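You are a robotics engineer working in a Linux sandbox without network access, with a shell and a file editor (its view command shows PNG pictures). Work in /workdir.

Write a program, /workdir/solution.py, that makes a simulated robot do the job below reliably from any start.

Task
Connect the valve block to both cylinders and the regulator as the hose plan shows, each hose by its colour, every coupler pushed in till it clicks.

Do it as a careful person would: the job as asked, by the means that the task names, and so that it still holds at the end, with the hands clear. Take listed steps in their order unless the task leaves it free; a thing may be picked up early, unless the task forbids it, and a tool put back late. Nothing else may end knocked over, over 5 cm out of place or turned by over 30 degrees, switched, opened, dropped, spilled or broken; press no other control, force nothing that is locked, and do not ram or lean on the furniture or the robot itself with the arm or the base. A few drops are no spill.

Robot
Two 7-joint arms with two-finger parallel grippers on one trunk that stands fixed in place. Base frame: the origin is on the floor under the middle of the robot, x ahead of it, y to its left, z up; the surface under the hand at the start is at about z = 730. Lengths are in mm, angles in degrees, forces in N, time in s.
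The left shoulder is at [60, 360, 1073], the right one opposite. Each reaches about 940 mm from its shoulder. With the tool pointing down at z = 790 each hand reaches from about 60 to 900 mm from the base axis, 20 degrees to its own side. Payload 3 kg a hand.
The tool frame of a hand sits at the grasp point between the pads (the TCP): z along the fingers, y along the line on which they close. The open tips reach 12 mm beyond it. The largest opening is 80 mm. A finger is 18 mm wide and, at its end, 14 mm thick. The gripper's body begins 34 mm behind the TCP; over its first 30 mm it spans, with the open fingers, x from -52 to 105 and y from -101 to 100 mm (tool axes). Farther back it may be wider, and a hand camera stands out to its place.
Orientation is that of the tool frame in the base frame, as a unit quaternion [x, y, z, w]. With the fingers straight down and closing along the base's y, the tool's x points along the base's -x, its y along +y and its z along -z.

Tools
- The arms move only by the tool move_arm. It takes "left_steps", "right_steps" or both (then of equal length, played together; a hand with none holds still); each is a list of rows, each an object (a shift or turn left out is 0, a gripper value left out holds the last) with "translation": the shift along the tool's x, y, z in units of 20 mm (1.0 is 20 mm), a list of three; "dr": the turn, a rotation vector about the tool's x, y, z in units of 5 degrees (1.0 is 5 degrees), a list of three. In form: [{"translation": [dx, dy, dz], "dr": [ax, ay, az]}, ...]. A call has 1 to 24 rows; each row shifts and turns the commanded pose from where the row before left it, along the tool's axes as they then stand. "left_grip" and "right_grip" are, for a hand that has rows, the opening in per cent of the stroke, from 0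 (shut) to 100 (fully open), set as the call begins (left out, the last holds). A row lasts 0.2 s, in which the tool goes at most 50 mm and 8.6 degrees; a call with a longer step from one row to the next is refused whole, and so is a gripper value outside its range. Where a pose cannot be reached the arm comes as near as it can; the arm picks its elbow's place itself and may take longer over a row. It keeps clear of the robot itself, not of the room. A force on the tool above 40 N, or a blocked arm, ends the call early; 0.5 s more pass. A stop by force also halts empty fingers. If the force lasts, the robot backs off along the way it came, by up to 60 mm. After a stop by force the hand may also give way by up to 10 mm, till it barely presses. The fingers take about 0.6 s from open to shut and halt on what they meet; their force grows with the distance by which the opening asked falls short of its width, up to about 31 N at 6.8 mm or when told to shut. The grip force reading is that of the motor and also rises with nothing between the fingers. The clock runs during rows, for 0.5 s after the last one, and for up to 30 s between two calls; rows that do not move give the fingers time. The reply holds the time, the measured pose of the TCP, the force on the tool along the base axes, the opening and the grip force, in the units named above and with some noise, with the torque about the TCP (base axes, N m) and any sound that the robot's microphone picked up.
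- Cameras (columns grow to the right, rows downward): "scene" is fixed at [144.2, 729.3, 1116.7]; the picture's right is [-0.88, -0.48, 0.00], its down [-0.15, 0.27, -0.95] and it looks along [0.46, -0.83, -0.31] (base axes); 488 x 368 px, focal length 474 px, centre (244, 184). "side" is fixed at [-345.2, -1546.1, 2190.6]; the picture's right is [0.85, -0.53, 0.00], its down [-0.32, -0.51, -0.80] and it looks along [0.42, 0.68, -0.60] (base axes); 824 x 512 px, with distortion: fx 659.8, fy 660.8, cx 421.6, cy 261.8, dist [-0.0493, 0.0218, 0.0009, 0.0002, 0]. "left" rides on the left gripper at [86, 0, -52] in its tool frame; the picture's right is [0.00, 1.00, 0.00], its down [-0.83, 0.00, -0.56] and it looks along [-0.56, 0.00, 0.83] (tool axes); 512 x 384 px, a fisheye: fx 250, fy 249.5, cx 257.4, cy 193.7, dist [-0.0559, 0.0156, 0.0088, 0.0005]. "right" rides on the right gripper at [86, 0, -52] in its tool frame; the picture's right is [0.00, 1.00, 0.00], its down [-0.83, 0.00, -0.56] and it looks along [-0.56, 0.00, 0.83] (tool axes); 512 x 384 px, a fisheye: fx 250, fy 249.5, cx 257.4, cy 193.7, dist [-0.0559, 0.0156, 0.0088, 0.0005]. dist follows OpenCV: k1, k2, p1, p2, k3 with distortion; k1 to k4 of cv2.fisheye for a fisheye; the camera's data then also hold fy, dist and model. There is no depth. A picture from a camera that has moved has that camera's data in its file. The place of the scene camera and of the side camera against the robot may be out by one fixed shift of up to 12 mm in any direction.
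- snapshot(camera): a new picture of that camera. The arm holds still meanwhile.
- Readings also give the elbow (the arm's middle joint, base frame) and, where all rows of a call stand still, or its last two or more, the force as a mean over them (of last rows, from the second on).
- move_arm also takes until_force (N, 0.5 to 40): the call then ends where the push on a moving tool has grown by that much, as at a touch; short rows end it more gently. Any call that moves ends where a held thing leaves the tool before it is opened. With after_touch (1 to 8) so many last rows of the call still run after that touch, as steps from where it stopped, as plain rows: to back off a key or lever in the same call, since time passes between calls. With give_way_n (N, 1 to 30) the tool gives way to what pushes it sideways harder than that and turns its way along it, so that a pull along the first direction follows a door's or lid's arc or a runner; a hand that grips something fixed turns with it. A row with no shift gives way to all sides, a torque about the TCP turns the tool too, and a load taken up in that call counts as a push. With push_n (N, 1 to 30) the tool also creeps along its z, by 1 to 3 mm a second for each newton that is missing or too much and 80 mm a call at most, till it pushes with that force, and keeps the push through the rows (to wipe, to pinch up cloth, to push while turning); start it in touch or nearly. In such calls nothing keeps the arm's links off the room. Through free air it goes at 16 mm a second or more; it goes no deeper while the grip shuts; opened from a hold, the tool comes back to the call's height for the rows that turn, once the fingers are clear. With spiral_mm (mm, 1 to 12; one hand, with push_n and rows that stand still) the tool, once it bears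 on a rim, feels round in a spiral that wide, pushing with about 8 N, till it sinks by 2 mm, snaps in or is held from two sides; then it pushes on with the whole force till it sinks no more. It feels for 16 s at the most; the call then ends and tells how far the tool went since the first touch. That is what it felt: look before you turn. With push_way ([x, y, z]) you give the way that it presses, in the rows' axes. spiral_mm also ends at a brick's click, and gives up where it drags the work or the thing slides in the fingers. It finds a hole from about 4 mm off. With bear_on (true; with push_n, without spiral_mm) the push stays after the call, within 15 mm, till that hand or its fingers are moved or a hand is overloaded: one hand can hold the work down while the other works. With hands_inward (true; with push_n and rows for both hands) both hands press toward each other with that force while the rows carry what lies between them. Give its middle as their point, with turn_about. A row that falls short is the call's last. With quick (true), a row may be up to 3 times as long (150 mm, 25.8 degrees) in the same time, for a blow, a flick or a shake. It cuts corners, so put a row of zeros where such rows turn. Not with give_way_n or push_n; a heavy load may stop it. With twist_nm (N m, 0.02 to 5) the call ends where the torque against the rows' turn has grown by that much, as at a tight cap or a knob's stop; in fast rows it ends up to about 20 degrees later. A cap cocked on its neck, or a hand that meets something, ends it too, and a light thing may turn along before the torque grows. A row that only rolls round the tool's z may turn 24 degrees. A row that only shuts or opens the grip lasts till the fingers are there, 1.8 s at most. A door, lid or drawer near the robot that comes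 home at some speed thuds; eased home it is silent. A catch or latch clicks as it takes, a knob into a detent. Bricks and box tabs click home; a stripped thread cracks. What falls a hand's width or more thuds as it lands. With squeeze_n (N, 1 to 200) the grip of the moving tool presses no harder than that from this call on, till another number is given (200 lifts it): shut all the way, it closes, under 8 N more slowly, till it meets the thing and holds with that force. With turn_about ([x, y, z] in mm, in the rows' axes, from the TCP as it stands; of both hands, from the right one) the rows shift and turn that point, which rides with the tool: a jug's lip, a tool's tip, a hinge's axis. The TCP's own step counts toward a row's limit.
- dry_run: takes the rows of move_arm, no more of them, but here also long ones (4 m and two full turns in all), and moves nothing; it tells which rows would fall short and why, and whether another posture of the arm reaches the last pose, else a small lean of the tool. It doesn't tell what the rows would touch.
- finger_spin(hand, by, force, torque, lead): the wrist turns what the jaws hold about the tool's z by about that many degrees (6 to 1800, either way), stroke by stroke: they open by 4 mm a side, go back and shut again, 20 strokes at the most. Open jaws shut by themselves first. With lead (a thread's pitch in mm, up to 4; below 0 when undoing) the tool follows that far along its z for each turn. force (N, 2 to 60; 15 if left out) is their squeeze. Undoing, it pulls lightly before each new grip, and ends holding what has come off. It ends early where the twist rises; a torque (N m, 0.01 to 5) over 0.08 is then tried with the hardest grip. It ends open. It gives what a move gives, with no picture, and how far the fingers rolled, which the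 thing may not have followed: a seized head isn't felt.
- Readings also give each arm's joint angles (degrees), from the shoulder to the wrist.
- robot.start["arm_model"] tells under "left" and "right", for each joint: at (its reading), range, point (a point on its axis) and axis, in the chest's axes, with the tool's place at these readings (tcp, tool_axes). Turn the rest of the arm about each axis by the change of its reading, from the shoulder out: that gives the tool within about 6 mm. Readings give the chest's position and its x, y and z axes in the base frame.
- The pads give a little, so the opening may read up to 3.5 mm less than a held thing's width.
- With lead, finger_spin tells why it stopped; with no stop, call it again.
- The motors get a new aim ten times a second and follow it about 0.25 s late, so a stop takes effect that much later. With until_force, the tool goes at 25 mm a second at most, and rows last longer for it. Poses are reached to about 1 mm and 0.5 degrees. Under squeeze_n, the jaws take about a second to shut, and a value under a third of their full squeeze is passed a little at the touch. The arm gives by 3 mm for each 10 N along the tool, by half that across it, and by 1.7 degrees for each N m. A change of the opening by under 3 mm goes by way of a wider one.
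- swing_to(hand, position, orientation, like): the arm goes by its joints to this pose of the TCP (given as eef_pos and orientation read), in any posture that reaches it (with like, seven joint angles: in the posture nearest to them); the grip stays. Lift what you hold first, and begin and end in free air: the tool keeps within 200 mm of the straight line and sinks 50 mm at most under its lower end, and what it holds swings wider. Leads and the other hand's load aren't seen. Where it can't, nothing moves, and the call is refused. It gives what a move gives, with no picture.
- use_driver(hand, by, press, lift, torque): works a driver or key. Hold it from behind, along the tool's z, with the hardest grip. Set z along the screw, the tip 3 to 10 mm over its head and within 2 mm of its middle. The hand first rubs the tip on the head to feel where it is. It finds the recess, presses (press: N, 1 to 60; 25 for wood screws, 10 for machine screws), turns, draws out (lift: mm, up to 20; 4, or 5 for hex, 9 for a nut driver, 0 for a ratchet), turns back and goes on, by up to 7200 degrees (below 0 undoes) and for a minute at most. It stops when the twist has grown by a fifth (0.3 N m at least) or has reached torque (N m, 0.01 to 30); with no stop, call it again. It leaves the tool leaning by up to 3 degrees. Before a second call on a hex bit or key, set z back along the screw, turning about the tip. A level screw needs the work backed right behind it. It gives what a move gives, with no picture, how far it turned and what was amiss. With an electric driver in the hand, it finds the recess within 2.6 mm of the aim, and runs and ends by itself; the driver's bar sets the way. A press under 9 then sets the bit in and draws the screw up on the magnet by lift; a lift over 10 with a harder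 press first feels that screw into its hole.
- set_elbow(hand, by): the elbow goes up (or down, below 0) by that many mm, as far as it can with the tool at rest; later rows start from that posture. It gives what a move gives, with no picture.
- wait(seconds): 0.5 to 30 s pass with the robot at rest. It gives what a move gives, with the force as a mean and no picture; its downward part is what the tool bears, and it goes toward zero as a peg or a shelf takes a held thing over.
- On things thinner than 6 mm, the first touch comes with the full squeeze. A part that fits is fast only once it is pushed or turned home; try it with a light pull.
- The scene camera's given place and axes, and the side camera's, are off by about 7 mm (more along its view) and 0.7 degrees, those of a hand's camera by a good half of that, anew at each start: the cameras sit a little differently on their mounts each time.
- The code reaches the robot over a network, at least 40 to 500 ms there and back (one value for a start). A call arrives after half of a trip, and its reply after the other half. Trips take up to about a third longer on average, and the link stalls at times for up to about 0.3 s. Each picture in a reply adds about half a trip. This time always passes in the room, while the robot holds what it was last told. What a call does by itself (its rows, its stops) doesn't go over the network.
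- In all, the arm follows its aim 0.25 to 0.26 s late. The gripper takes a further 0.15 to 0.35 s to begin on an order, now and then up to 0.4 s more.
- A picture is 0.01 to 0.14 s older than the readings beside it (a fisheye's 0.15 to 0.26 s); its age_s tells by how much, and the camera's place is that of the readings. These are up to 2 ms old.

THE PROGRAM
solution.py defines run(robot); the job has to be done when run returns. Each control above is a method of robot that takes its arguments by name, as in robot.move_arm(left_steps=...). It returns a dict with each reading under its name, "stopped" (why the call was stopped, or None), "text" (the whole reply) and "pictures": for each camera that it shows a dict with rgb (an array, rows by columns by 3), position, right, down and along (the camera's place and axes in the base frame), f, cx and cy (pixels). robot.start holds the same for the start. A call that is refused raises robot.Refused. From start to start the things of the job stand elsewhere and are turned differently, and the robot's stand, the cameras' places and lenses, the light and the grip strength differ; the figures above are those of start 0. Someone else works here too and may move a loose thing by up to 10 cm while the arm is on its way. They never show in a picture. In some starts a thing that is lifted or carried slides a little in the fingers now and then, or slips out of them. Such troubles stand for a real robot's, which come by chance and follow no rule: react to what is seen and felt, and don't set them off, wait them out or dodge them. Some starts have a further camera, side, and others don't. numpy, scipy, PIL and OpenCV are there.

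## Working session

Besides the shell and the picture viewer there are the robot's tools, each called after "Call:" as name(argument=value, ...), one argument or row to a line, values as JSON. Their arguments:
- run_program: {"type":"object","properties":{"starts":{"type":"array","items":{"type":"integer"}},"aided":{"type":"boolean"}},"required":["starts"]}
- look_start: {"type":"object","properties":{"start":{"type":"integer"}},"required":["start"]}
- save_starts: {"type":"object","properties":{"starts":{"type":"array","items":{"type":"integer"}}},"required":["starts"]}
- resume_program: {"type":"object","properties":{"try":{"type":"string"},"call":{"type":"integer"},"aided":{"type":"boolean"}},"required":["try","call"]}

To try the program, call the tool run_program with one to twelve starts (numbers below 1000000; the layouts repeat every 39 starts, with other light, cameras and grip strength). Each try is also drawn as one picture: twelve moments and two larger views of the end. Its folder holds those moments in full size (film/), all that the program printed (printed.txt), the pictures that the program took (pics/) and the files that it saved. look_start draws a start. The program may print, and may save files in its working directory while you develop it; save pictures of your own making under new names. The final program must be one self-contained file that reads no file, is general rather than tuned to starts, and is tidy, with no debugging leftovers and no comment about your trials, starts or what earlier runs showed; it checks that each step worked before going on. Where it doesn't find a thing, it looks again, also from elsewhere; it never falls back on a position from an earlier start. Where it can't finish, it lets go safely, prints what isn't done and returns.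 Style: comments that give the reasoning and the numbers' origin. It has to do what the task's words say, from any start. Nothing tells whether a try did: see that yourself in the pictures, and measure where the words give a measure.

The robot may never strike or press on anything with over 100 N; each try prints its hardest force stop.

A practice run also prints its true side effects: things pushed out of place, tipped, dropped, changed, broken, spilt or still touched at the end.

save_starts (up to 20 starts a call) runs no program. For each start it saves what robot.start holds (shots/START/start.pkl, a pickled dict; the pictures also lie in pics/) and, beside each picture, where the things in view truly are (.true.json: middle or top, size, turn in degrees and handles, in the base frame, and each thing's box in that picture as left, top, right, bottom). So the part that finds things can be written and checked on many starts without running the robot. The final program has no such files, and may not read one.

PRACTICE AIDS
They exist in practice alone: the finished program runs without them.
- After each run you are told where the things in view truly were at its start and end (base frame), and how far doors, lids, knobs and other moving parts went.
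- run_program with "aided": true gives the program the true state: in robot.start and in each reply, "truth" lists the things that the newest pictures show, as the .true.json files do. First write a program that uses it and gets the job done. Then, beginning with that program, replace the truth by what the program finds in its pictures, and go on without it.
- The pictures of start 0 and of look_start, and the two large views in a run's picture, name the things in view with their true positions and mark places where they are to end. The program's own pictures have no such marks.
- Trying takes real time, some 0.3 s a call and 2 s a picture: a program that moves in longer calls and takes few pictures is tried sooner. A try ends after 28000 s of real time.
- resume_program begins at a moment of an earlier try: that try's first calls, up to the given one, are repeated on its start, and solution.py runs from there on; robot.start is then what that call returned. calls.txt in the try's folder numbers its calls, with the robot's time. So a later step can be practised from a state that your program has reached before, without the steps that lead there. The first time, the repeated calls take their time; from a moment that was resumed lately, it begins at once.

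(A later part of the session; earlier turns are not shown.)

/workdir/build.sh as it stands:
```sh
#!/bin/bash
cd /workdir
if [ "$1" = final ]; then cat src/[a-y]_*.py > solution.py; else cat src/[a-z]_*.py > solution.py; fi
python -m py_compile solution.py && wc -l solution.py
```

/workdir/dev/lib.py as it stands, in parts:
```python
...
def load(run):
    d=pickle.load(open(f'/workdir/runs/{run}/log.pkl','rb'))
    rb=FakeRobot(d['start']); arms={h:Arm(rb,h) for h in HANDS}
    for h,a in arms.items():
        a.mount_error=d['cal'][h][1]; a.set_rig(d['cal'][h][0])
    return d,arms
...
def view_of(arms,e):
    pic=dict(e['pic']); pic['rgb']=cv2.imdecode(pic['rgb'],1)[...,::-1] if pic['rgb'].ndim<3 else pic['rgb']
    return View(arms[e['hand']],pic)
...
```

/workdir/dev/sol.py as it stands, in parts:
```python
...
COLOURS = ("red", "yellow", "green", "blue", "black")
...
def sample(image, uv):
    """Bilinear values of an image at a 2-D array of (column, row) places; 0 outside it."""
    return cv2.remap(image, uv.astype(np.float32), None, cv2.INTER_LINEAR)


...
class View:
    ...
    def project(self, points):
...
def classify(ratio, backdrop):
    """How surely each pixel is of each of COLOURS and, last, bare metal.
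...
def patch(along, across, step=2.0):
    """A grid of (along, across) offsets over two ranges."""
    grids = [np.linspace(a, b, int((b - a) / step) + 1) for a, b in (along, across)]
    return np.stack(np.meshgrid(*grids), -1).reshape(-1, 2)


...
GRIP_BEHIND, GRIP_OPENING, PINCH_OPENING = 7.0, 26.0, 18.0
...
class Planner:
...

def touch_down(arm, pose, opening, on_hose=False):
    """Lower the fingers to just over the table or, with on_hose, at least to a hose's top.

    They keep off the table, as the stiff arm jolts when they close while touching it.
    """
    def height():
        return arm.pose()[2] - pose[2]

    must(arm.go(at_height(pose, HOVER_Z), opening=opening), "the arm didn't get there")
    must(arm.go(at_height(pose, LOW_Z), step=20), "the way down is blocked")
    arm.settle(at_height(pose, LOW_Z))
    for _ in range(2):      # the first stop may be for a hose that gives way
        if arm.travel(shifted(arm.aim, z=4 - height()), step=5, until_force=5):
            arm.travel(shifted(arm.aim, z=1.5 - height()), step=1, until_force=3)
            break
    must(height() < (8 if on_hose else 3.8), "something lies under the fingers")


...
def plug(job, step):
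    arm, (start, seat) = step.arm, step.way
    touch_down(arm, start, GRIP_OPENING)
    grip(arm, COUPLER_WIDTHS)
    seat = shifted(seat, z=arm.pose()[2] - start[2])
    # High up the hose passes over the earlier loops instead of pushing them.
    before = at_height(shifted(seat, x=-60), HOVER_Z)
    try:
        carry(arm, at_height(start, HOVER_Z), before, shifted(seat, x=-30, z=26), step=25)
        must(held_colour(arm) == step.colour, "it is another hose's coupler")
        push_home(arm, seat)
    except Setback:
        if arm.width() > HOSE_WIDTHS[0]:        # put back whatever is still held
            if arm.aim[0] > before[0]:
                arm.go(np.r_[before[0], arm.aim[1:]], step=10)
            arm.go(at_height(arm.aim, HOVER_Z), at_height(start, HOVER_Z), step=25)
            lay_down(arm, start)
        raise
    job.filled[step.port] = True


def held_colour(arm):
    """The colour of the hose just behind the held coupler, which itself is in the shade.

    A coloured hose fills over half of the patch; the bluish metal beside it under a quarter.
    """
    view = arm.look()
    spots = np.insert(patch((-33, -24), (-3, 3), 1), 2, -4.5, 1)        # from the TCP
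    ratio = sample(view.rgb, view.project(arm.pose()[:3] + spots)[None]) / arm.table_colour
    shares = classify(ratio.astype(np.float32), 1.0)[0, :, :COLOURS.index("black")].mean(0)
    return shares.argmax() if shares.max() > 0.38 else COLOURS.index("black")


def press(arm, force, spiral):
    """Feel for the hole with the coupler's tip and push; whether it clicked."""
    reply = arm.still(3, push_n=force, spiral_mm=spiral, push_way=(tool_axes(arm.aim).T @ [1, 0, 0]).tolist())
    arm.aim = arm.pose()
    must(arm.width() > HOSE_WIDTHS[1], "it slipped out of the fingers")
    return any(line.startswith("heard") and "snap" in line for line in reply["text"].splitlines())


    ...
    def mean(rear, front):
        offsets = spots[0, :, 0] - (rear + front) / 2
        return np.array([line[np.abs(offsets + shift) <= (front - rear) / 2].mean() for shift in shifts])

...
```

View /workdir/view/a.png

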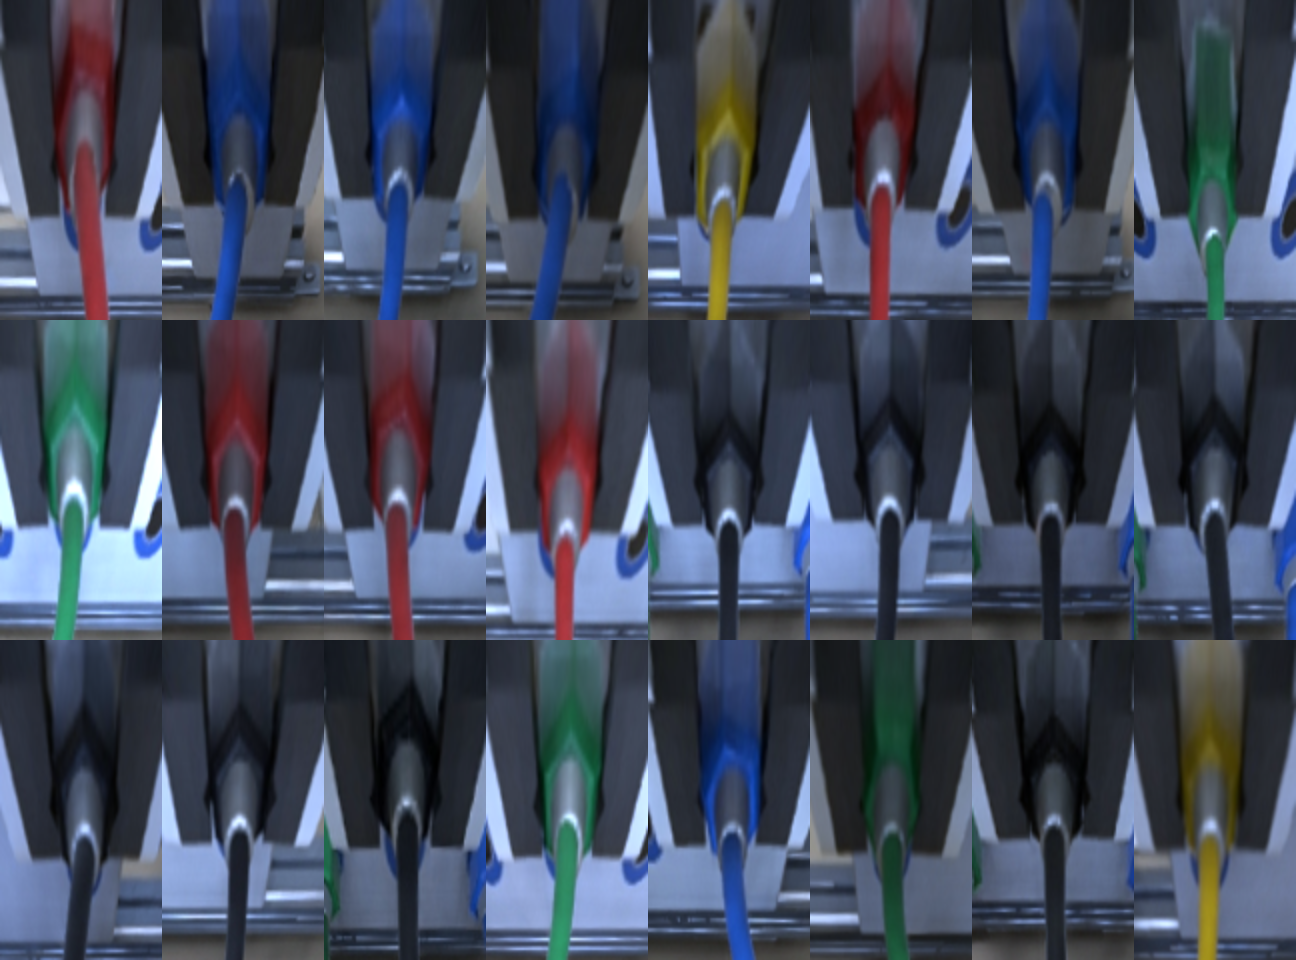

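```bash
cd /workdir; cp -r src old/v4; cat > dev/e1.py <<'E'
import sys; sys.path.insert(0,'/workdir')
from dev.ed import *
cut('i_hands','def held_colour','def press(arm','''def held_colour(arm):
    """The colour of the hose just behind the held coupler, which itself is in the shade.

    The hose strays to either side, so the best strip of 4 mm counts. A coloured hose fills
    nearly all of that, the bluish metal beside a black one a third at most.
    """
    view, black = arm.look(), COLOURS.index("black")
    spots = np.insert(patch((-45, -34), (-7, 7), 0.5), 2, -4.5, 1).reshape(29, -1, 3)   # from the TCP
    ratio = sample(view.rgb, view.project(arm.pose()[:3] + spots)) / arm.table_colour
    lines = classify(ratio.astype(np.float32), 1.0)[..., :black].mean(1)
    shares = ndimage.uniform_filter1d(lines, 9, axis=0, mode="constant").max(0)
    return shares.argmax() if shares.max() > 0.6 else black


''')
sub('i_hands','''def touch_down(arm, pose, opening, on_hose=False):
    """Lower the fingers to just over the table or, with on_hose, at least to a hose's top.
''','''def touch_down(arm, pose, opening, gap=1.5, on_hose=False):
    """Lower the fingers to a gap over the table or, with on_hose, at least to a hose's top.
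''')
sub('i_hands','z=1.5 - height()','z=gap - height()')
sub('i_hands','    touch_down(arm, start, GRIP_OPENING)\n','    touch_down(arm, start, GRIP_OPENING, gap=0.8)       # gripped higher up, the hexagon can roll\n')
E
python dev/e1.py; cat > dev/held3.py <<'E'
import sys; sys.path.insert(0,'/workdir')
from dev.lib import *
n=bad=0
for path in sorted(glob.glob('/workdir/runs/01[789]_*')+glob.glob('/workdir/runs/02*')):
    run=path.split('/')[-1]
    try: d,arms=load(run)
    except FileNotFoundError: continue
    steps={int(l.split()[1]):l.split()[2:5] for l in open(f'{path}/detail.txt') if l.startswith('STEP')}
    for e in d['log']:
        if e['n'] in steps and steps[e['n']][0]=='plug' and 12<e['width']<18 and e['pose'][2]<100:
            v=view_of(arms,e)
            class A:
                look=lambda s:v
                pose=lambda s:e['pose']
                table_colour=e['table']
            n+=1
            if COLOURS[held_colour(A())]!=steps[e['n']][1]: bad+=1; print(run,e['n'])
print(n,bad)
E
python dev/held3.py; cat dev/rolls.py; python dev/rolls.py | tail -20; grep -n "touch_down" src/*.py
```

```text
362 0
import re, glob, collections, numpy as np, sys
R=[]
for f in sorted(glob.glob('runs/01[789]_*/detail.txt')+glob.glob('runs/02*/detail.txt')):
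    cur=None
    for l in open(f):
        if l.startswith('STEP'):
            s=l.split(); p=eval(l[l.index('['):l.index(']')+1]); lean=p[4]
            cur=dict(run=f[5:-11],n=s[1],kind=s[2],z0=12.5*np.cos(np.radians(lean))+8*abs(np.sin(np.radians(lean))),lean=lean,w=[],snap=None,yaw=p[3])
            if s[2]=='plug': R.append(cur)
            continue
        m=re.match(r'\s+[\d.]+ ([lr]) (\d+) (\{[^}]*\}) (\S+) \[([^\]]*)\].* w ([\d.]+) ',l)
        if not m or not cur: continue
        if m[4]=='0' and 'h' not in cur: cur['h']=float(m[5].split(',')[2])-cur['z0']; cur['w'].append(float(m[6]))
        elif 'h' in cur and cur['snap'] is None and m[4]=='None':
            if 'spiral' in m[3]: cur['snap']='snap' in l; cur['wp']=float(m[6])
            elif len(cur['w'])<2: cur['w'].append(float(m[6]))
R=[r for r in R if len(r['w'])==2 and r['w'][0]>15 and r['w'][1]>12 and r['w'][1]<18]
for lo,hi in ((-1,.5),(.5,1),(1,1.5),(1.5,2),(2,4)):
    S=[r for r in R if lo<=r['h']<hi]
    print(lo,hi,len(S),'rolled in carry',sum(r['w'][1]<14.6 for r in S),'no snap',sum(r['snap'] is False for r in S),'narrow after press',sum(r.get('wp',16)<14.6 for r in S))
print([(r['run'],r['n'],round(r['h'],1),r['lean'],r['yaw']) for r in R if r['w'][1]<14.6])
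-1 0.5 97 rolled in carry 0 no snap 5 narrow after press 5
0.5 1 91 rolled in carry 0 no snap 2 narrow after press 1
1 1.5 95 rolled in carry 1 no snap 3 narrow after press 3
1.5 2 67 rolled in carry 4 no snap 1 narrow after press 3
2 4 24 rolled in carry 1 no snap 0 narrow after press 0
[('019_start24', '12', np.float64(2.0), 15, -87), ('020_start32', '17', np.float64(1.6), 15, -105), ('020_start32', '19', np.float64(1.8), 15, -83), ('020_start36', '18', np.float64(1.6), 15, 70), ('020_start36', '25', np.float64(1.1), 15, -87), ('020_start83', '11', np.float64(2.2), 15, 82)]
src/i_hands.py:20:def touch_down(arm, pose, opening, gap=1.5, on_hose=False):
src/i_hands.py:66:    touch_down(arm, start, 0, on_hose=True)
src/i_hands.py:75:    touch_down(arm, start, step.opening, on_hose=not pinch)
src/i_hands.py:90:    touch_down(arm, start, GRIP_OPENING, gap=0.8)       # gripped higher up, the hexagon can roll
```

```bash
cd /workdir; grep -n -A18 "^def touch_down" old/sol_019.py; cat >> dev/rolls.py <<'E'
for b in ('017','018','019','020'):
    h=np.array([r['h'] for r in R if r['run'].startswith(b)])
    print(b,len(h),np.percentile(h,[0,5,25,50,75,95,100]).round(1))
E
python dev/rolls.py | tail -4; grep -l "40 N\|above 40\|force stop" runs/019*/detail.txt runs/020*/detail.txt | head; grep -h -B2 "stopped\|Stopped" runs/019_start15/detail.txt | head -20 | cut -c1-330
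```

```text
914:def touch_down(arm, pose, opening):
915-    """Lower the fingers to just over the table; how far above it they have come to rest.
916-
917-    They keep off it, as the stiff arm jolts when they close while touching.
918-    """
919-    must(arm.go(at_height(pose, HOVER_Z), opening=opening), "the arm didn't get there")
920-    must(arm.go(at_height(pose, LOW_Z), step=20), "the way down is blocked")
921-    arm.settle(at_height(pose, LOW_Z))
922-    for _ in range(2):      # the first stop may be for a hose that gives way
923-        if arm.travel(at_height(arm.aim, pose[2] + 3), step=5, until_force=5):
924-            arm.travel(shifted(arm.aim, z=pose[2] + 0.9 - arm.pose()[2]), step=1, until_force=3)
925-            break
926-    return arm.pose()[2] - pose[2]
927-
928-
929-def grip(arm, least, most):
930-    """Shut the fingers and check their width: a coupler reads about 15.6, a hose about 5."""
931-    arm.still(4, opening=0)
932-    must(least < arm.width() < most, "the fingers didn't close on it alone")
017 61 [-0.  -0.   0.1  0.2  0.4  1.5  2. ]
018 74 [0.1 0.2 0.6 0.9 1.3 1.9 2.6]
019 116 [-0.   0.1  0.7  0.9  1.3  1.7  2.2]
020 123 [0.4 0.5 1.2 1.6 1.9 2.5 3.6]
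runs/019_start15/detail.txt
runs/019_start17/detail.txt
runs/019_start27/detail.txt
runs/020_start36/detail.txt
     489.2 r 11 {} None [-187.5, 5.6, 96.6, 81.6, 0.2, 0.0] F [0.2, 0.6, 0.4] w 5.4 j [-3, 29, 34, 126, -29, 33, -29] right joints allow a turn about the tool's z of: [210.0, -200.0]
     490.6 r 4 {} None [-190.2, -11.6, 41.4, 81.1, 0.1, -0.1] F [-0.1, -0.2, -0.5] w 5.4 j [0, 35, 27, 126, -35, 27, -25] right joints allow a turn about the tool's z of: [210.0, -200.0]
     492.8 r 6 {'until_force': 5} None [-189.7, -11.0, 14.1, 81.1, 0.2, 0.0] F [-0.2, 0.1, -0.4] w 5.4 j [3, 39, 24, 124, -38, 24, -23] right joints allow a turn about the tool's z of: [210.0, -200.0] | stopped in row 6 (right hand): the force on the tool changed by as much as was asked; the commanded pose now lies on the row's 
--
     569.6 l 6 {'until_force': 5} None [-140.8, 229.3, 16.7, -101.1, -0.1, 0.2] F [0.8, 0.3, 0.2] w 26.0 j [27, 35, -5, 125, 8, 20, -85] left joints allow a turn about the tool's z of: [170.0, -240.0]
     571.0 l 4 {'until_force': 3} None [-140.8, 229.4, 13.0, -101.1, -0.2, 0.3] F [-0.5, 0.8, 0.3] w 26.0 j [27, 36, -5, 125, 8, 20, -85] left joints allow a turn about the tool's z of: [170.0, -240.0]
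     572.0 l 4 {} 0 [-142.3, 228.9, 13.0, -101.1, -0.2, 0.1] F [-1.3, 0.5, 2.7] w 19.0 j [27, 35, -5, 125, 8, 20, -85] left joints allow a turn about the tool's z of: [170.0, -240.0] | stops so far: 1, the hardest at 40 N | stopped in row 1 (left hand): the force on the tool passed its limit at 40 N (the readings are from after 
--
     651.7 l 8 {'until_force': 6} None [-40.0, 310.1, 54.1, 0.1, 14.9, -0.1] F [-0.5, 0.5, -0.3] w 15.6 j [27, 38, -13, 119, 21, 10, -3] left joints allow a turn about the tool's z of: [270.0, -150.0] | stops so far: 1, the hardest at 40 N
     652.5 l 1 {} None [-38.9, 310.3, 54.0, 0.1, 14.9, -0.1] F [0.3, -0.5, -0.7] w 15.6 j [27, 38, -13, 119, 21, 11, -3] left joints allow a turn about the tool's z of: [270.0, -150.0] | stops so far: 1, the hardest at 40 N
     656.5 l 3 {'push_n': 20, 'spiral_mm': 7} None [-19.3, 309.8, 53.6, -0.3, 13.8, 0.1] F [-5.5, 0.0, 0.0] w 15.6 j [26, 40, -14, 114, 20, 14, -2] left joints allow a turn about the tool's z of: [260.0, -150.0] | the left tool went since the first touch: [9.1, 0.4, 0.4] | heard: snap | stops so far: 1, the hardest at 40 N | sto
--
     696.8 l 8 {'until_force': 6} None [-38.0, 0.4, 51.9, -0.1, 15.2, -0.1] F [-0.2, 0.9, -0.5] w 15.7 j [53, 56, -21, 86, 14, 30, 32] left joints allow a turn about the tool's z of: [280.0, -100.0] | stops so far: 1, the hardest at 40 N
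     697.6 l 1 {} None [-39.0, -0.1, 53.1, -0.1, 15.2, -0.1] F [-0.1, -0.4, -0.8] w 15.7 j [54, 55, -21, 86, 14, 30, 32] left joints allow a turn about the tool's z of: [280.0, -100.0] | stops so far: 1, the hardest at 40 N
     701.6 l 3 {'push_n': 20, 'spiral_mm': 7} None [-20.2, -0.2, 52.9, 0.2, 14.3, 0.3] F [-6.5, 1.4, 0.7] w 15.6 j [51, 58, -20, 80, 13, 34, 32] left joints allow a turn about the tool's z of: [270.0, -100.0] | the left tool went since the first touch: [8.4, -0.2, 0.2] | heard: snap | stops so far: 1, the hardest at 40 N | stopp
--
     745.8 r 20 {} None [-49.2, -38.9, 78.7, -0.0, 15.1, 0.1] F [-0.2, -0.2, -0.1] w 15.9 j [28, 36, -6, 114, -10, 17, 33] right joints allow a turn about the tool's z of: [130.0, -280.0] | stops so far: 1, the hardest at 40 N
     748.2 r 8 {'until_force': 6} None [-38.3, -39.4, 52.5, -0.0, 15.1, 0.1] F [0.5, -0.5, 0.0] w 15.9 j [27, 41, -5, 110, -10, 15, 33] right joints allow a turn about the tool's z of: [130.0, -280.0] | stops so far: 1, the hardest at 40 N
     752.2 r 3 {'push_n': 20, 'spiral_mm': 7} None [-19.6, -39.7, 52.8, 0.4, 14.2, -0.3] F [-6.0, -0.1, 0.7] w 15.8 j [26, 43, -4, 106, -9, 19, 31] right joints allow a turn about the tool's z of: [130.0, -270.0] | the right tool went since the first touch: [8.9, 0.0, 0.1] | heard: snap | stops so far: 1, the hardest at 40 N | s
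--
```

```bash
cd /workdir; sed -i 's/gap=0.8)       # gripped/gap=1.1)       # gripped/' src/i_hands.py; ./build.sh final; awk 'length>110' solution.py; grep -n -i "start [0-9]\|trial\|earlier run\|debug\|TODO" solution.py; python -m pyflakes solution.py 2>/dev/null; cp solution.py old/sol_final1.py
```

```text
1265 solution.py
```

Call:
run_program(
  starts=[42,43,45,46,47,50,51,52,54,55,70,112],
)

```text
start 42: the program ran to its end; ended at 1072 s after 571 calls; force stops 0; side effects: none; picture: runs/021_start42/film.png
truly, at the start (base frame, mm): red air hose middle [557.0, -17.0, 734.0]; red coupler middle [558.0, 241.0, 737.0], turned 0.0 degrees; red coupler middle [555.0, -274.0, 737.0], turned 180.0 degrees; yellow air hose middle [492.0, -155.0, 734.0]; yellow coupler middle [468.0, 101.0, 737.0], turned 7.0 degrees; yellow coupler middle [505.0, -412.0, 737.0], turned -179.0 degrees; green air hose middle [612.0, 51.0, 736.0]; green coupler middle [652.0, 303.0, 737.0], turned -4.0 degrees; green coupler middle [507.0, -177.0, 743.0], turned 142.0 degrees; black air hose middle [514.0, -28.0, 734.0]; black coupler middle [504.0, 229.0, 737.0], turned 3.0 degrees; black coupler middle [523.0, -286.0, 737.0], turned -176.0 degrees; blue air hose middle [604.0, -86.0, 734.0]; blue coupler middle [577.0, 169.0, 737.0], turned 6.0 degrees; blue coupler middle [632.0, -342.0, 737.0], turned -176.0 degrees
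truly, at the end (base frame, mm): red air hose middle [567.0, 125.0, 752.0]; red coupler middle [698.0, 171.0, 775.0], turned -90.0 degrees; red coupler middle [698.0, 61.0, 775.0], turned -90.0 degrees; yellow air hose middle [572.0, -76.0, 756.0]; yellow coupler middle [698.0, 21.0, 775.0], turned -90.0 degrees; yellow coupler middle [698.0, -189.0, 775.0], turned -90.0 degrees; green air hose middle [586.0, 139.0, 760.0]; green coupler middle [698.0, 291.0, 775.0], turned -90.0 degrees; green coupler middle [698.0, -19.0, 775.0], turned -90.0 degrees; black air hose middle [577.0, -179.0, 752.0]; black coupler middle [698.0, -59.0, 775.0], turned -90.0 degrees; black coupler middle [698.0, -309.0, 775.0], turned -90.0 degrees; blue air hose middle [590.0, -260.0, 755.0]; blue coupler middle [698.0, -99.0, 775.0], turned -89.0 degrees; blue coupler middle [698.0, -424.0, 775.0], turned -90.0 degrees; steel rest block middle [270.0, -820.0, 772.0], turned -90.0 degrees
All ten couplers are home in their ports.

start 43: the program ran to its end; ended at 1281 s after 596 calls; force stops 0; side effects: none; picture: runs/021_start43/film.png
truly, at the start (base frame, mm): red air hose middle [538.0, 55.0, 734.0]; red coupler middle [505.0, 310.0, 737.0], turned 7.0 degrees; red coupler middle [569.0, -201.0, 737.0], turned -173.0 degrees; yellow air hose middle [469.0, -137.0, 737.0]; yellow coupler middle [514.0, 115.0, 738.0], turned -14.0 degrees; yellow coupler middle [473.0, -393.0, 737.0], turned -173.0 degrees; green air hose middle [656.0, 66.0, 734.0]; green coupler middle [662.0, 324.0, 737.0], turned -1.0 degrees; green coupler middle [651.0, -191.0, 737.0], turned 179.0 degrees; black air hose middle [487.0, -85.0, 734.0]; black coupler middle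 [430.0, 165.0, 737.0], turned 9.0 degrees; black coupler middle [542.0, -336.0, 737.0], turned -171.0 degrees; blue air hose middle [604.0, -57.0, 734.0]; blue coupler middle [589.0, 200.0, 737.0], turned 3.0 degrees; blue coupler middle [618.0, -314.0, 737.0], turned -177.0 degrees
truly, at the end (base frame, mm): red air hose middle [566.0, 121.0, 753.0]; red coupler middle [699.0, 171.0, 775.0], turned -90.0 degrees; red coupler middle [698.0, 61.0, 775.0], turned -90.0 degrees; yellow air hose middle [572.0, -81.0, 756.0]; yellow coupler middle [698.0, 21.0, 775.0], turned -90.0 degrees; yellow coupler middle [698.0, -189.0, 775.0], turned -91.0 degrees; green air hose middle [588.0, 139.0, 751.0]; green coupler middle [699.0, 291.0, 775.0], turned -90.0 degrees; green coupler middle [698.0, -19.0, 775.0], turned -90.0 degrees; black air hose middle [577.0, -180.0, 752.0]; black coupler middle [698.0, -59.0, 775.0], turned -90.0 degrees; black coupler middle [698.0, -309.0, 775.0], turned -90.0 degrees; blue air hose middle [592.0, -259.0, 752.0]; blue coupler middle [698.0, -99.0, 775.0], turned -90.0 degrees; blue coupler middle [698.0, -424.0, 775.0], turned -90.0 degrees; steel rest block middle [270.0, -820.0, 772.0], turned -90.0 degrees
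All ten couplers are home in their ports.

start 45: the program ran to its end; ended at 3381 s after 1757 calls; force stops 0; side effects: none; picture: runs/021_start45/film.png
truly, at the start (base frame, mm): red air hose middle [523.0, 38.0, 735.0]; red coupler middle [499.0, 293.0, 737.0], turned 4.0 degrees; red coupler middle [512.0, -215.0, 738.0], turned 167.0 degrees; yellow air hose middle [447.0, -61.0, 734.0]; yellow coupler middle [411.0, 194.0, 737.0], turned 8.0 degrees; yellow coupler middle [482.0, -316.0, 737.0], turned -172.0 degrees; green air hose middle [676.0, -28.0, 734.0]; green coupler middle [673.0, 230.0, 737.0], turned 1.0 degrees; green coupler middle [680.0, -285.0, 737.0], turned -179.0 degrees; black air hose middle [547.0, -104.0, 735.0]; black coupler middle [548.0, 152.0, 738.0], turned -5.0 degrees; black coupler middle [560.0, -361.0, 737.0], turned -178.0 degrees; blue air hose middle [622.0, -89.0, 734.0]; blue coupler middle [603.0, 168.0, 737.0], turned 4.0 degrees; blue coupler middle [640.0, -346.0, 737.0], turned -176.0 degrees; hose plan middle [875.0, 9.0, 898.0], turned -89.0 degrees
truly, at the end (base frame, mm): red air hose middle [599.0, 52.0, 757.0]; red coupler middle [698.0, 170.0, 775.0], turned -88.0 degrees; red coupler middle [697.0, 61.0, 775.0], turned -90.0 degrees; yellow air hose middle [570.0, -83.0, 760.0]; yellow coupler middle [697.0, 21.0, 774.0], turned -89.0 degrees; yellow coupler middle [698.0, -189.0, 775.0], turned -90.0 degrees; green air hose middle [588.0, 138.0, 752.0]; green coupler middle [698.0, 290.0, 775.0], turned 1.0 degrees; green coupler middle [698.0, -19.0, 774.0], turned -97.0 degrees; black air hose middle [605.0, -151.0, 760.0]; black coupler middle [698.0, -59.0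, 774.0], turned -93.0 degrees; black coupler middle [698.0, -309.0, 775.0], turned 88.0 degrees; blue air hose middle [592.0, -260.0, 751.0]; blue coupler middle [698.0, -99.0, 774.0], turned -89.0 degrees; blue coupler middle [698.0, -424.0, 775.0], turned -90.0 degrees; steel rest block middle [270.0, -820.0, 772.0], turned -90.0 degrees
rake black: the hose is caught
shift black: the fingers didn't close on it alone
rake black: the hose is caught
rake red: the hose is caught
shift black: the fingers didn't close on it alone
shift black: the fingers didn't close on it alone
rake black: the hose is caught
shift red: the fingers didn't close on it alone
shift red: the fingers didn't close on it alone
shift red: the fingers didn't close on it alone
shift red: something lies under the fingers
plug black: the coupler didn't go in
plug black: the coupler didn't go in
plug black: the coupler didn't go in
plug black: the coupler didn't go in
shift red: the fingers didn't close on it alone
shift red: the fingers didn't close on it alone
shift red: something lies under the fingers
shift red: something lies under the fingers
shift red: the fingers didn't close on it alone
shift red: something lies under the fingers
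shift red: something lies under the fingers
rake red: the hose is caught
shift red: something lies under the fingers
shift red: something lies under the fingers
shift red: something lies under the fingers
shift red: something lies under the fingers
shift red: something lies under the fingers
shift red: something lies under the fingers
shift red: something lies under the fingers
shift red: something lies under the fingers
rake red: something lies under the fingers
shift red: something lies under the fingers
rake red: something lies under the fingers
shift red: something lies under the fingers
shift red: something lies under the fingers
Not finished: too many steps have failed. Ports without a hose: 1.

start 46: the program ran to its end; ended at 1283 s after 629 calls; force stops 0; side effects: none; picture: runs/021_start46/film.png
truly, at the start (base frame, mm): red air hose middle [549.0, -84.0, 734.0]; red coupler middle [529.0, 172.0, 737.0], turned 4.0 degrees; red coupler middle [568.0, -341.0, 737.0], turned -176.0 degrees; yellow air hose middle [457.0, -53.0, 734.0]; yellow coupler middle [484.0, 203.0, 737.0], turned -6.0 degrees; yellow coupler middle [430.0, -310.0, 737.0], turned 174.0 degrees; green air hose middle [686.0, -55.0, 734.0]; green coupler middle [686.0, 202.0, 737.0], turned 0.0 degrees; green coupler middle [686.0, -313.0, 737.0], turned -180.0 degrees; black air hose middle [513.0, -203.0, 734.0]; black coupler middle [474.0, 51.0, 742.0], turned 14.0 degrees; black coupler middle [520.0, -459.0, 737.0], turned 178.0 degrees; blue air hose middle [663.0, -206.0, 734.0]; blue coupler middle [654.0, 51.0, 737.0], turned 2.0 degrees; blue coupler middle [672.0, -463.0, 737.0], turned -178.0 degrees
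truly, at the end (base frame, mm): red air hose middle [567.0, 25.0, 754.0]; red coupler middle [698.0, 71.0, 775.0], turned -90.0 degrees; red coupler middle [698.0, -39.0, 775.0], turned -90.0 degrees; yellow air hose middle [572.0, -179.0, 753.0]; yellow coupler middle [698.0, -79.0, 775.0], turned -90.0 degrees; yellow coupler middle [698.0, -289.0, 775.0], turned -90.0 degrees; green air hose middle [588.0, 39.0, 751.0]; green coupler middle [698.0, 191.0, 775.0], turned -90.0 degrees; green coupler middle [698.0, -119.0, 775.0], turned -90.0 degrees; black air hose middle [577.0, -279.0, 751.0]; black coupler middle [698.0, -159.0, 774.0], turned -89.0 degrees; black coupler middle [698.0, -409.0, 775.0], turned -90.0 degrees; blue air hose middle [591.0, -359.0, 752.0]; blue coupler middle [698.0, -199.0, 775.0], turned -90.0 degrees; blue coupler middle [698.0, -524.0, 775.0], turned -90.0 degrees
plug black: the way down is blocked
All ten couplers are home in their ports.

start 47: the program ran to its end; ended at 1313 s after 628 calls; force stops 0; side effects: none; picture: runs/021_start47/film.png
truly, at the start (base frame, mm): red air hose middle [571.0, -156.0, 734.0]; red coupler middle [554.0, 99.0, 737.0], turned 5.0 degrees; red coupler middle [541.0, -407.0, 737.0], turned 162.0 degrees; yellow air hose middle [497.0, -67.0, 734.0]; yellow coupler middle [539.0, 187.0, 737.0], turned -10.0 degrees; yellow coupler middle [455.0, -321.0, 737.0], turned 171.0 degrees; green air hose middle [618.0, -33.0, 734.0]; green coupler middle [584.0, 222.0, 737.0], turned 8.0 degrees; green coupler middle [651.0, -289.0, 737.0], turned -172.0 degrees; black air hose middle [542.0, -252.0, 739.0]; black coupler middle [509.0, 3.0, 738.0], turned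 -172.0 degrees; black coupler middle [593.0, -504.0, 737.0], turned 15.0 degrees; blue air hose middle [692.0, -191.0, 734.0]; blue coupler middle [694.0, 67.0, 737.0], turned 0.0 degrees; blue coupler middle [690.0, -448.0, 737.0], turned 180.0 degrees
truly, at the end (base frame, mm): red air hose middle [567.0, 25.0, 754.0]; red coupler middle [698.0, 71.0, 775.0], turned -90.0 degrees; red coupler middle [698.0, -39.0, 775.0], turned -90.0 degrees; yellow air hose middle [573.0, -177.0, 753.0]; yellow coupler middle [698.0, -79.0, 775.0], turned -90.0 degrees; yellow coupler middle [699.0, -289.0, 775.0], turned -90.0 degrees; green air hose middle [589.0, 32.0, 755.0]; green coupler middle [698.0, 191.0, 775.0], turned 90.0 degrees; green coupler middle [698.0, -119.0, 775.0], turned 90.0 degrees; black air hose middle [577.0, -286.0, 755.0]; black coupler middle [698.0, -159.0, 775.0], turned 90.0 degrees; black coupler middle [698.0, -409.0, 775.0], turned 90.0 degrees; blue air hose middle [592.0, -359.0, 752.0]; blue coupler middle [698.0, -199.0, 775.0], turned -90.0 degrees; blue coupler middle [698.0, -524.0, 775.0], turned -90.0 degrees
All ten couplers are home in their ports.

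start 50: the program ran to its end; ended at 1409 s after 698 calls; force stops 0; side effects: none; picture: runs/021_start50/film.png
truly, at the start (base frame, mm): red air hose middle [563.0, 25.0, 734.0]; red coupler middle [558.0, 283.0, 737.0], turned 1.0 degrees; red coupler middle [568.0, -232.0, 737.0], turned -179.0 degrees; yellow air hose middle [442.0, -41.0, 734.0]; yellow coupler middle [481.0, 214.0, 737.0], turned -9.0 degrees; yellow coupler middle [402.0, -295.0, 737.0], turned 171.0 degrees; green air hose middle [626.0, -118.0, 735.0]; green coupler middle [685.0, 126.0, 738.0], turned -28.0 degrees; green coupler middle [624.0, -374.0, 737.0], turned -178.0 degrees; black air hose middle [490.0, -84.0, 734.0]; black coupler middle [522.0, 172.0, 737.0], turned -7.0 degrees; black coupler middle [459.0, -339.0, 737.0], turned 173.0 degrees; blue air hose middle [642.0, 25.0, 734.0]; blue coupler middle [610.0, 279.0, 737.0], turned 4.0 degrees; blue coupler middle [672.0, -230.0, 737.0], turned -176.0 degrees; hose plan middle [886.0, -81.0, 898.0], turned -86.0 degrees
truly, at the end (base frame, mm): red air hose middle [567.0, 125.0, 754.0]; red coupler middle [698.0, 171.0, 775.0], turned -90.0 degrees; red coupler middle [698.0, 61.0, 775.0], turned -90.0 degrees; yellow air hose middle [572.0, -79.0, 754.0]; yellow coupler middle [698.0, 21.0, 775.0], turned -90.0 degrees; yellow coupler middle [698.0, -189.0, 775.0], turned -90.0 degrees; green air hose middle [589.0, 139.0, 751.0]; green coupler middle [699.0, 291.0, 775.0], turned -90.0 degrees; green coupler middle [698.0, -19.0, 775.0], turned -90.0 degrees; black air hose middle [577.0, -180.0, 752.0]; black coupler middle [698.0, -59.0, 775.0], turned -90.0 degrees; black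 coupler middle [698.0, -309.0, 775.0], turned -90.0 degrees; blue air hose middle [592.0, -264.0, 755.0]; blue coupler middle [698.0, -99.0, 774.0], turned 90.0 degrees; blue coupler middle [698.0, -424.0, 774.0], turned 90.0 degrees; steel rest block middle [270.0, -820.0, 772.0], turned -90.0 degrees
plug blue: something lies under the fingers
All ten couplers are home in their ports.

start 51: the program ran to its end; ended at 1302 s after 693 calls; force stops 0; side effects: none; picture: runs/021_start51/film.png
truly, at the start (base frame, mm): red air hose middle [630.0, -55.0, 734.0]; red coupler middle [576.0, 195.0, 737.0], turned 8.0 degrees; red coupler middle [700.0, -302.0, 737.0], turned -166.0 degrees; yellow air hose middle [463.0, -250.0, 734.0]; yellow coupler middle [414.0, 3.0, 737.0], turned 11.0 degrees; yellow coupler middle [513.0, -502.0, 737.0], turned -169.0 degrees; green air hose middle [663.0, -239.0, 735.0]; green coupler middle [707.0, 13.0, 737.0], turned -15.0 degrees; green coupler middle [666.0, -495.0, 737.0], turned -172.0 degrees; black air hose middle [503.0, -140.0, 734.0]; black coupler middle [496.0, 118.0, 737.0], turned 1.0 degrees; black coupler middle [509.0, -397.0, 737.0], turned -179.0 degrees; blue air hose middle [600.0, -139.0, 735.0]; blue coupler middle [661.0, 110.0, 737.0], turned -18.0 degrees; blue coupler middle [570.0, -394.0, 737.0], turned 177.0 degrees
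truly, at the end (base frame, mm): red air hose middle [567.0, 25.0, 752.0]; red coupler middle [698.0, 71.0, 775.0], turned -90.0 degrees; red coupler middle [698.0, -39.0, 775.0], turned -90.0 degrees; yellow air hose middle [572.0, -177.0, 756.0]; yellow coupler middle [698.0, -79.0, 775.0], turned -90.0 degrees; yellow coupler middle [698.0, -289.0, 775.0], turned -90.0 degrees; green air hose middle [586.0, 39.0, 760.0]; green coupler middle [698.0, 191.0, 775.0], turned -90.0 degrees; green coupler middle [698.0, -119.0, 775.0], turned -90.0 degrees; black air hose middle [577.0, -279.0, 752.0]; black coupler middle [698.0, -159.0, 775.0], turned -90.0 degrees; black coupler middle [698.0, -409.0, 775.0], turned -90.0 degrees; blue air hose middle [593.0, -360.0, 755.0]; blue coupler middle [698.0, -199.0, 775.0], turned -90.0 degrees; blue coupler middle [698.0, -524.0, 775.0], turned -90.0 degrees
shift black: the way down is blocked
shift black: the way down is blocked
All ten couplers are home in their ports.

start 52: the program ran to its end; ended at 1246 s after 625 calls; force stops 0; side effects: none; picture: runs/021_start52/film.png
truly, at the start (base frame, mm): red air hose middle [604.0, -38.0, 734.0]; red coupler middle [668.0, 211.0, 737.0], turned -14.0 degrees; red coupler middle [566.0, -293.0, 737.0], turned 178.0 degrees; yellow air hose middle [460.0, -50.0, 734.0]; yellow coupler middle [438.0, 204.0, 737.0], turned -3.0 degrees; yellow coupler middle [509.0, -302.0, 737.0], turned -170.0 degrees; green air hose middle [686.0, 101.0, 734.0]; green coupler middle [680.0, 359.0, 737.0], turned 2.0 degrees; green coupler middle [690.0, -156.0, 737.0], turned -179.0 degrees; black air hose middle [480.0, 106.0, 738.0]; black coupler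 middle [521.0, 360.0, 738.0], turned -7.0 degrees; black coupler middle [452.0, -151.0, 738.0], turned -179.0 degrees; blue air hose middle [613.0, 50.0, 737.0]; blue coupler middle [578.0, 305.0, 737.0], turned 3.0 degrees; blue coupler middle [644.0, -205.0, 737.0], turned -175.0 degrees; hose plan middle [895.0, 65.0, 898.0], turned -87.0 degrees
truly, at the end (base frame, mm): red air hose middle [567.0, 225.0, 754.0]; red coupler middle [699.0, 271.0, 775.0], turned -90.0 degrees; red coupler middle [698.0, 161.0, 775.0], turned -90.0 degrees; yellow air hose middle [573.0, 23.0, 754.0]; yellow coupler middle [698.0, 121.0, 775.0], turned -90.0 degrees; yellow coupler middle [698.0, -89.0, 775.0], turned -90.0 degrees; green air hose middle [589.0, 232.0, 755.0]; green coupler middle [698.0, 391.0, 775.0], turned 90.0 degrees; green coupler middle [698.0, 81.0, 775.0], turned 90.0 degrees; black air hose middle [577.0, -81.0, 755.0]; black coupler middle [698.0, 41.0, 775.0], turned -90.0 degrees; black coupler middle [698.0, -209.0, 775.0], turned -90.0 degrees; blue air hose middle [590.0, -163.0, 756.0]; blue coupler middle [698.0, 1.0, 775.0], turned 90.0 degrees; blue coupler middle [698.0, -324.0, 775.0], turned 88.0 degrees; steel rest block middle [270.0, -720.0, 772.0], turned -90.0 degrees
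shift black: the fingers didn't close on it alone
All ten couplers are home in their ports.

start 54: the program ran to its end; ended at 1133 s after 587 calls; force stops 0; side effects: none; picture: runs/021_start54/film.png
truly, at the start (base frame, mm): red air hose middle [553.0, 28.0, 736.0]; red coupler middle [630.0, 266.0, 737.0], turned -4.0 degrees; red coupler middle [385.0, -149.0, 738.0], turned 120.0 degrees; yellow air hose middle [509.0, 5.0, 734.0]; yellow coupler middle [563.0, 257.0, 737.0], turned -12.0 degrees; yellow coupler middle [457.0, -248.0, 737.0], turned 170.0 degrees; green air hose middle [687.0, -84.0, 734.0]; green coupler middle [696.0, 174.0, 737.0], turned -2.0 degrees; green coupler middle [678.0, -341.0, 737.0], turned 178.0 degrees; black air hose middle [562.0, -222.0, 734.0]; black coupler middle [527.0, 33.0, 737.0], turned 6.0 degrees; black coupler middle [591.0, -477.0, 737.0], turned -177.0 degrees; blue air hose middle [613.0, -190.0, 736.0]; blue coupler middle [649.0, 64.0, 738.0], turned 2.0 degrees; blue coupler middle [545.0, -437.0, 737.0], turned 161.0 degrees; hose plan middle [890.0, -47.0, 898.0], turned -91.0 degrees
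truly, at the end (base frame, mm): red air hose middle [566.0, 71.0, 754.0]; red coupler middle [699.0, 121.0, 775.0], turned -90.0 degrees; red coupler middle [698.0, 11.0, 775.0], turned -90.0 degrees; yellow air hose middle [572.0, -129.0, 754.0]; yellow coupler middle [698.0, -29.0, 775.0], turned -90.0 degrees; yellow coupler middle [698.0, -239.0, 775.0], turned -90.0 degrees; green air hose middle [589.0, 87.0, 754.0]; green coupler middle [699.0, 241.0, 775.0], turned -90.0 degrees; green coupler middle [698.0, -69.0, 775.0], turned -90.0 degrees; black air hose middle [578.0, -229.0, 751.0]; black coupler middle [698.0, -109.0, 775.0], turned -90.0 degrees; black coupler middle [698.0, -359.0, 775.0], turned -90.0 degrees; blue air hose middle [591.0, -311.0, 758.0]; blue coupler middle [698.0, -149.0, 775.0], turned -90.0 degrees; blue coupler middle [698.0, -474.0, 775.0], turned -92.0 degrees; steel rest block middle [270.0, -870.0, 772.0], turned -90.0 degrees
All ten couplers are home in their ports.

start 55: the program ran to its end; ended at 1028 s after 571 calls; force stops 0; side effects: none; picture: runs/021_start55/film.png
truly, at the start (base frame, mm): red air hose middle [618.0, 36.0, 736.0]; red coupler middle [612.0, 292.0, 738.0], turned 174.0 degrees; red coupler middle [677.0, -211.0, 737.0], turned 21.0 degrees; yellow air hose middle [486.0, -186.0, 734.0]; yellow coupler middle [429.0, 65.0, 737.0], turned 13.0 degrees; yellow coupler middle [544.0, -437.0, 737.0], turned -167.0 degrees; green air hose middle [648.0, -31.0, 735.0]; green coupler middle [658.0, 224.0, 737.0], turned 4.0 degrees; green coupler middle [586.0, -278.0, 738.0], turned 156.0 degrees; black air hose middle [533.0, -48.0, 734.0]; black coupler middle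 [522.0, 209.0, 737.0], turned 2.0 degrees; black coupler middle [543.0, -305.0, 737.0], turned -178.0 degrees; blue air hose middle [628.0, -146.0, 734.0]; blue coupler middle [586.0, 108.0, 737.0], turned 7.0 degrees; blue coupler middle [676.0, -399.0, 737.0], turned -171.0 degrees; hose plan middle [873.0, 9.0, 898.0], turned -91.0 degrees
truly, at the end (base frame, mm): red air hose middle [566.0, 114.0, 757.0]; red coupler middle [698.0, 171.0, 775.0], turned 90.0 degrees; red coupler middle [698.0, 61.0, 774.0], turned 87.0 degrees; yellow air hose middle [572.0, -81.0, 753.0]; yellow coupler middle [698.0, 21.0, 775.0], turned -90.0 degrees; yellow coupler middle [698.0, -189.0, 775.0], turned -90.0 degrees; green air hose middle [588.0, 139.0, 751.0]; green coupler middle [698.0, 291.0, 775.0], turned -90.0 degrees; green coupler middle [698.0, -19.0, 775.0], turned -90.0 degrees; black air hose middle [577.0, -180.0, 752.0]; black coupler middle [698.0, -59.0, 775.0], turned -90.0 degrees; black coupler middle [698.0, -309.0, 775.0], turned -90.0 degrees; blue air hose middle [592.0, -259.0, 752.0]; blue coupler middle [699.0, -99.0, 775.0], turned -90.0 degrees; blue coupler middle [698.0, -424.0, 775.0], turned -90.0 degrees; steel rest block middle [270.0, -820.0, 772.0], turned -90.0 degrees
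All ten couplers are home in their ports.

start 70: the program ran to its end; ended at 1283 s after 624 calls; force stops 0; side effects: none; picture: runs/021_start70/film.png
truly, at the start (base frame, mm): red air hose middle [598.0, -20.0, 734.0]; red coupler middle [603.0, 237.0, 737.0], turned -1.0 degrees; red coupler middle [593.0, -277.0, 737.0], turned 179.0 degrees; yellow air hose middle [484.0, -147.0, 734.0]; yellow coupler middle [469.0, 110.0, 737.0], turned 3.0 degrees; yellow coupler middle [499.0, -404.0, 737.0], turned -177.0 degrees; green air hose middle [680.0, -57.0, 735.0]; green coupler middle [676.0, 197.0, 737.0], turned -5.0 degrees; green coupler middle [747.0, -302.0, 739.0], turned -155.0 degrees; black air hose middle [658.0, -276.0, 736.0]; black coupler middle [716.0, -25.0, 738.0], turned -12.0 degrees; black coupler middle [610.0, -529.0, 737.0], turned 172.0 degrees; blue air hose middle [734.0, -39.0, 733.0]; blue coupler middle [740.0, 218.0, 737.0], turned -1.0 degrees; blue coupler middle [726.0, -297.0, 738.0], turned 178.0 degrees
truly, at the end (base frame, mm): red air hose middle [616.0, 25.0, 753.0]; red coupler middle [748.0, 71.0, 774.0], turned -91.0 degrees; red coupler middle [748.0, -39.0, 774.0], turned -88.0 degrees; yellow air hose middle [622.0, -177.0, 755.0]; yellow coupler middle [748.0, -79.0, 775.0], turned -90.0 degrees; yellow coupler middle [748.0, -289.0, 775.0], turned -90.0 degrees; green air hose middle [639.0, 31.0, 755.0]; green coupler middle [748.0, 191.0, 774.0], turned 90.0 degrees; green coupler middle [748.0, -119.0, 775.0], turned 91.0 degrees; black air hose middle [627.0, -280.0, 751.0]; black coupler middle [748.0, -159.0, 775.0], turned -90.0 degrees; black coupler middle [748.0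, -409.0, 774.0], turned -90.0 degrees; blue air hose middle [642.0, -359.0, 752.0]; blue coupler middle [748.0, -199.0, 775.0], turned -90.0 degrees; blue coupler middle [748.0, -524.0, 775.0], turned -90.0 degrees
All ten couplers are home in their ports.

start 112: the program ran to its end; ended at 1407 s after 689 calls; force stops 0; side effects: none; picture: runs/021_start112/film.png
truly, at the start (base frame, mm): red air hose middle [694.0, -45.0, 734.0]; red coupler middle [696.0, 213.0, 737.0], turned 0.0 degrees; red coupler middle [692.0, -302.0, 737.0], turned 180.0 degrees; yellow air hose middle [522.0, -170.0, 734.0]; yellow coupler middle [466.0, 81.0, 737.0], turned 11.0 degrees; yellow coupler middle [581.0, -420.0, 737.0], turned -167.0 degrees; green air hose middle [642.0, 33.0, 734.0]; green coupler middle [609.0, 289.0, 737.0], turned 7.0 degrees; green coupler middle [675.0, -222.0, 737.0], turned -173.0 degrees; black air hose middle [516.0, 48.0, 734.0]; black coupler middle [510.0, 305.0, 737.0], turned 1.0 degrees; black coupler middle [524.0, -210.0, 738.0], turned -179.0 degrees; blue air hose middle [622.0, -109.0, 734.0]; blue coupler middle [604.0, 148.0, 737.0], turned 4.0 degrees; blue coupler middle [639.0, -365.0, 737.0], turned -176.0 degrees; hose plan middle [906.0, -9.0, 898.0], turned -89.0 degrees
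truly, at the end (base frame, mm): red air hose middle [567.0, 125.0, 752.0]; red coupler middle [699.0, 171.0, 775.0], turned -90.0 degrees; red coupler middle [699.0, 61.0, 775.0], turned -90.0 degrees; yellow air hose middle [573.0, -76.0, 754.0]; yellow coupler middle [698.0, 21.0, 775.0], turned -90.0 degrees; yellow coupler middle [698.0, -189.0, 775.0], turned -90.0 degrees; green air hose middle [587.0, 133.0, 761.0]; green coupler middle [698.0, 291.0, 774.0], turned 89.0 degrees; green coupler middle [698.0, -19.0, 775.0], turned 91.0 degrees; black air hose middle [575.0, -186.0, 758.0]; black coupler middle [698.0, -59.0, 775.0], turned 90.0 degrees; black coupler middle [698.0, -309.0, 774.0], turned 88.0 degrees; blue air hose middle [590.0, -260.0, 755.0]; blue coupler middle [698.0, -99.0, 775.0], turned -91.0 degrees; blue coupler middle [698.0, -424.0, 775.0], turned -91.0 degrees; steel rest block middle [270.0, -820.0, 772.0], turned -90.0 degrees
All ten couplers are home in their ports.
```

```bash
cd /workdir; ls runs/021_start45 runs/021_start45/film | head -40; ls runs/021_start45/pics | wc -l; head -c 1500 runs/021_start45/calls.txt; ls runs/021_start45/pics | head -12
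```

```text
runs/021_start45:
calls.txt
film
film.png
pics
printed.txt
solution.py

runs/021_start45/film:
00_0s.png
01_80s.png
02_175s.png
03_280s.png
04_541s.png
05_826s.png
06_1135s.png
07_1558s.png
08_2130s.png
09_2490s.png
10_2908s.png
11_3381s.png
818
1 3.6 s move_arm
2 4.5 s move_arm
3 6.7 s move_arm
4 6.9 s snapshot
5 9.9 s move_arm
6 10.1 s snapshot
7 12.3 s move_arm
8 12.4 s snapshot
9 15.0 s move_arm
10 15.2 s snapshot
11 18.3 s move_arm
12 18.5 s snapshot
13 20.6 s move_arm
14 20.8 s snapshot
15 22.9 s move_arm
16 27.0 s move_arm
17 31.1 s move_arm
18 31.2 s snapshot
19 33.4 s move_arm
20 33.5 s snapshot
21 36.1 s move_arm
22 37.0 s move_arm
23 37.1 s snapshot
24 40.3 s move_arm
25 40.5 s snapshot
26 42.6 s move_arm
27 42.8 s snapshot
28 44.7 s move_arm
29 47.0 s move_arm
30 47.1 s snapshot
31 50.1 s move_arm
32 50.2 s snapshot
33 52.4 s swing_to
34 55.6 s move_arm
35 55.8 s snapshot
36 58.7 s move_arm
37 58.9 s snapshot
38 63.0 s move_arm
39 63.2 s snapshot
40 68.6 s move_arm
41 72.3 s move_arm
42 74.0 s move_arm
43 74.8 s move_arm
44 75.7 s move_arm
45 77.4 s move_arm
46 78.6 s move_arm
47 80.3 s move_arm
48 84.4 s move_arm
49 85.8 s move_arm
50 87.7 s move_arm
51 89.4 s move_arm
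52 90.6 s move_arm
53 92.1 s move_arm
54 96.6 s move_arm
55 97.4 s move_arm
56 97.6 s snapshot
57 99.5 s swing_to
58 101.8 s move_arm
59 102.0 s snapshot
60 105.5 s move_arm
61 105.7 s snapshot
62 108.5 s move_arm
63 108.7 s snapshot
64 114.7 s move_arm
65 118.4 s move_arm
66 118.6 s snapshot
67 124.2 s move_arm
68 125.8 s move_arm
69 126.7 s move_arm
70 127.6 s move_arm
71 129.4 s move_arm
72 130.7 s move_arm
73 132.4 s move_arm
74 135.8 s move_arm
75 137.3 s move_arm
76 139.5 s move_arm
77 141.2 s move_arm
78 142.4 s move_arm
79 143.9 s 000_left.json
000_left.png
000_right.json
000_right.png
000_scene.json
000_scene.png
000_side.json
000_side.png
005_left.json
005_left.png
007_left.json
007_left.png
```

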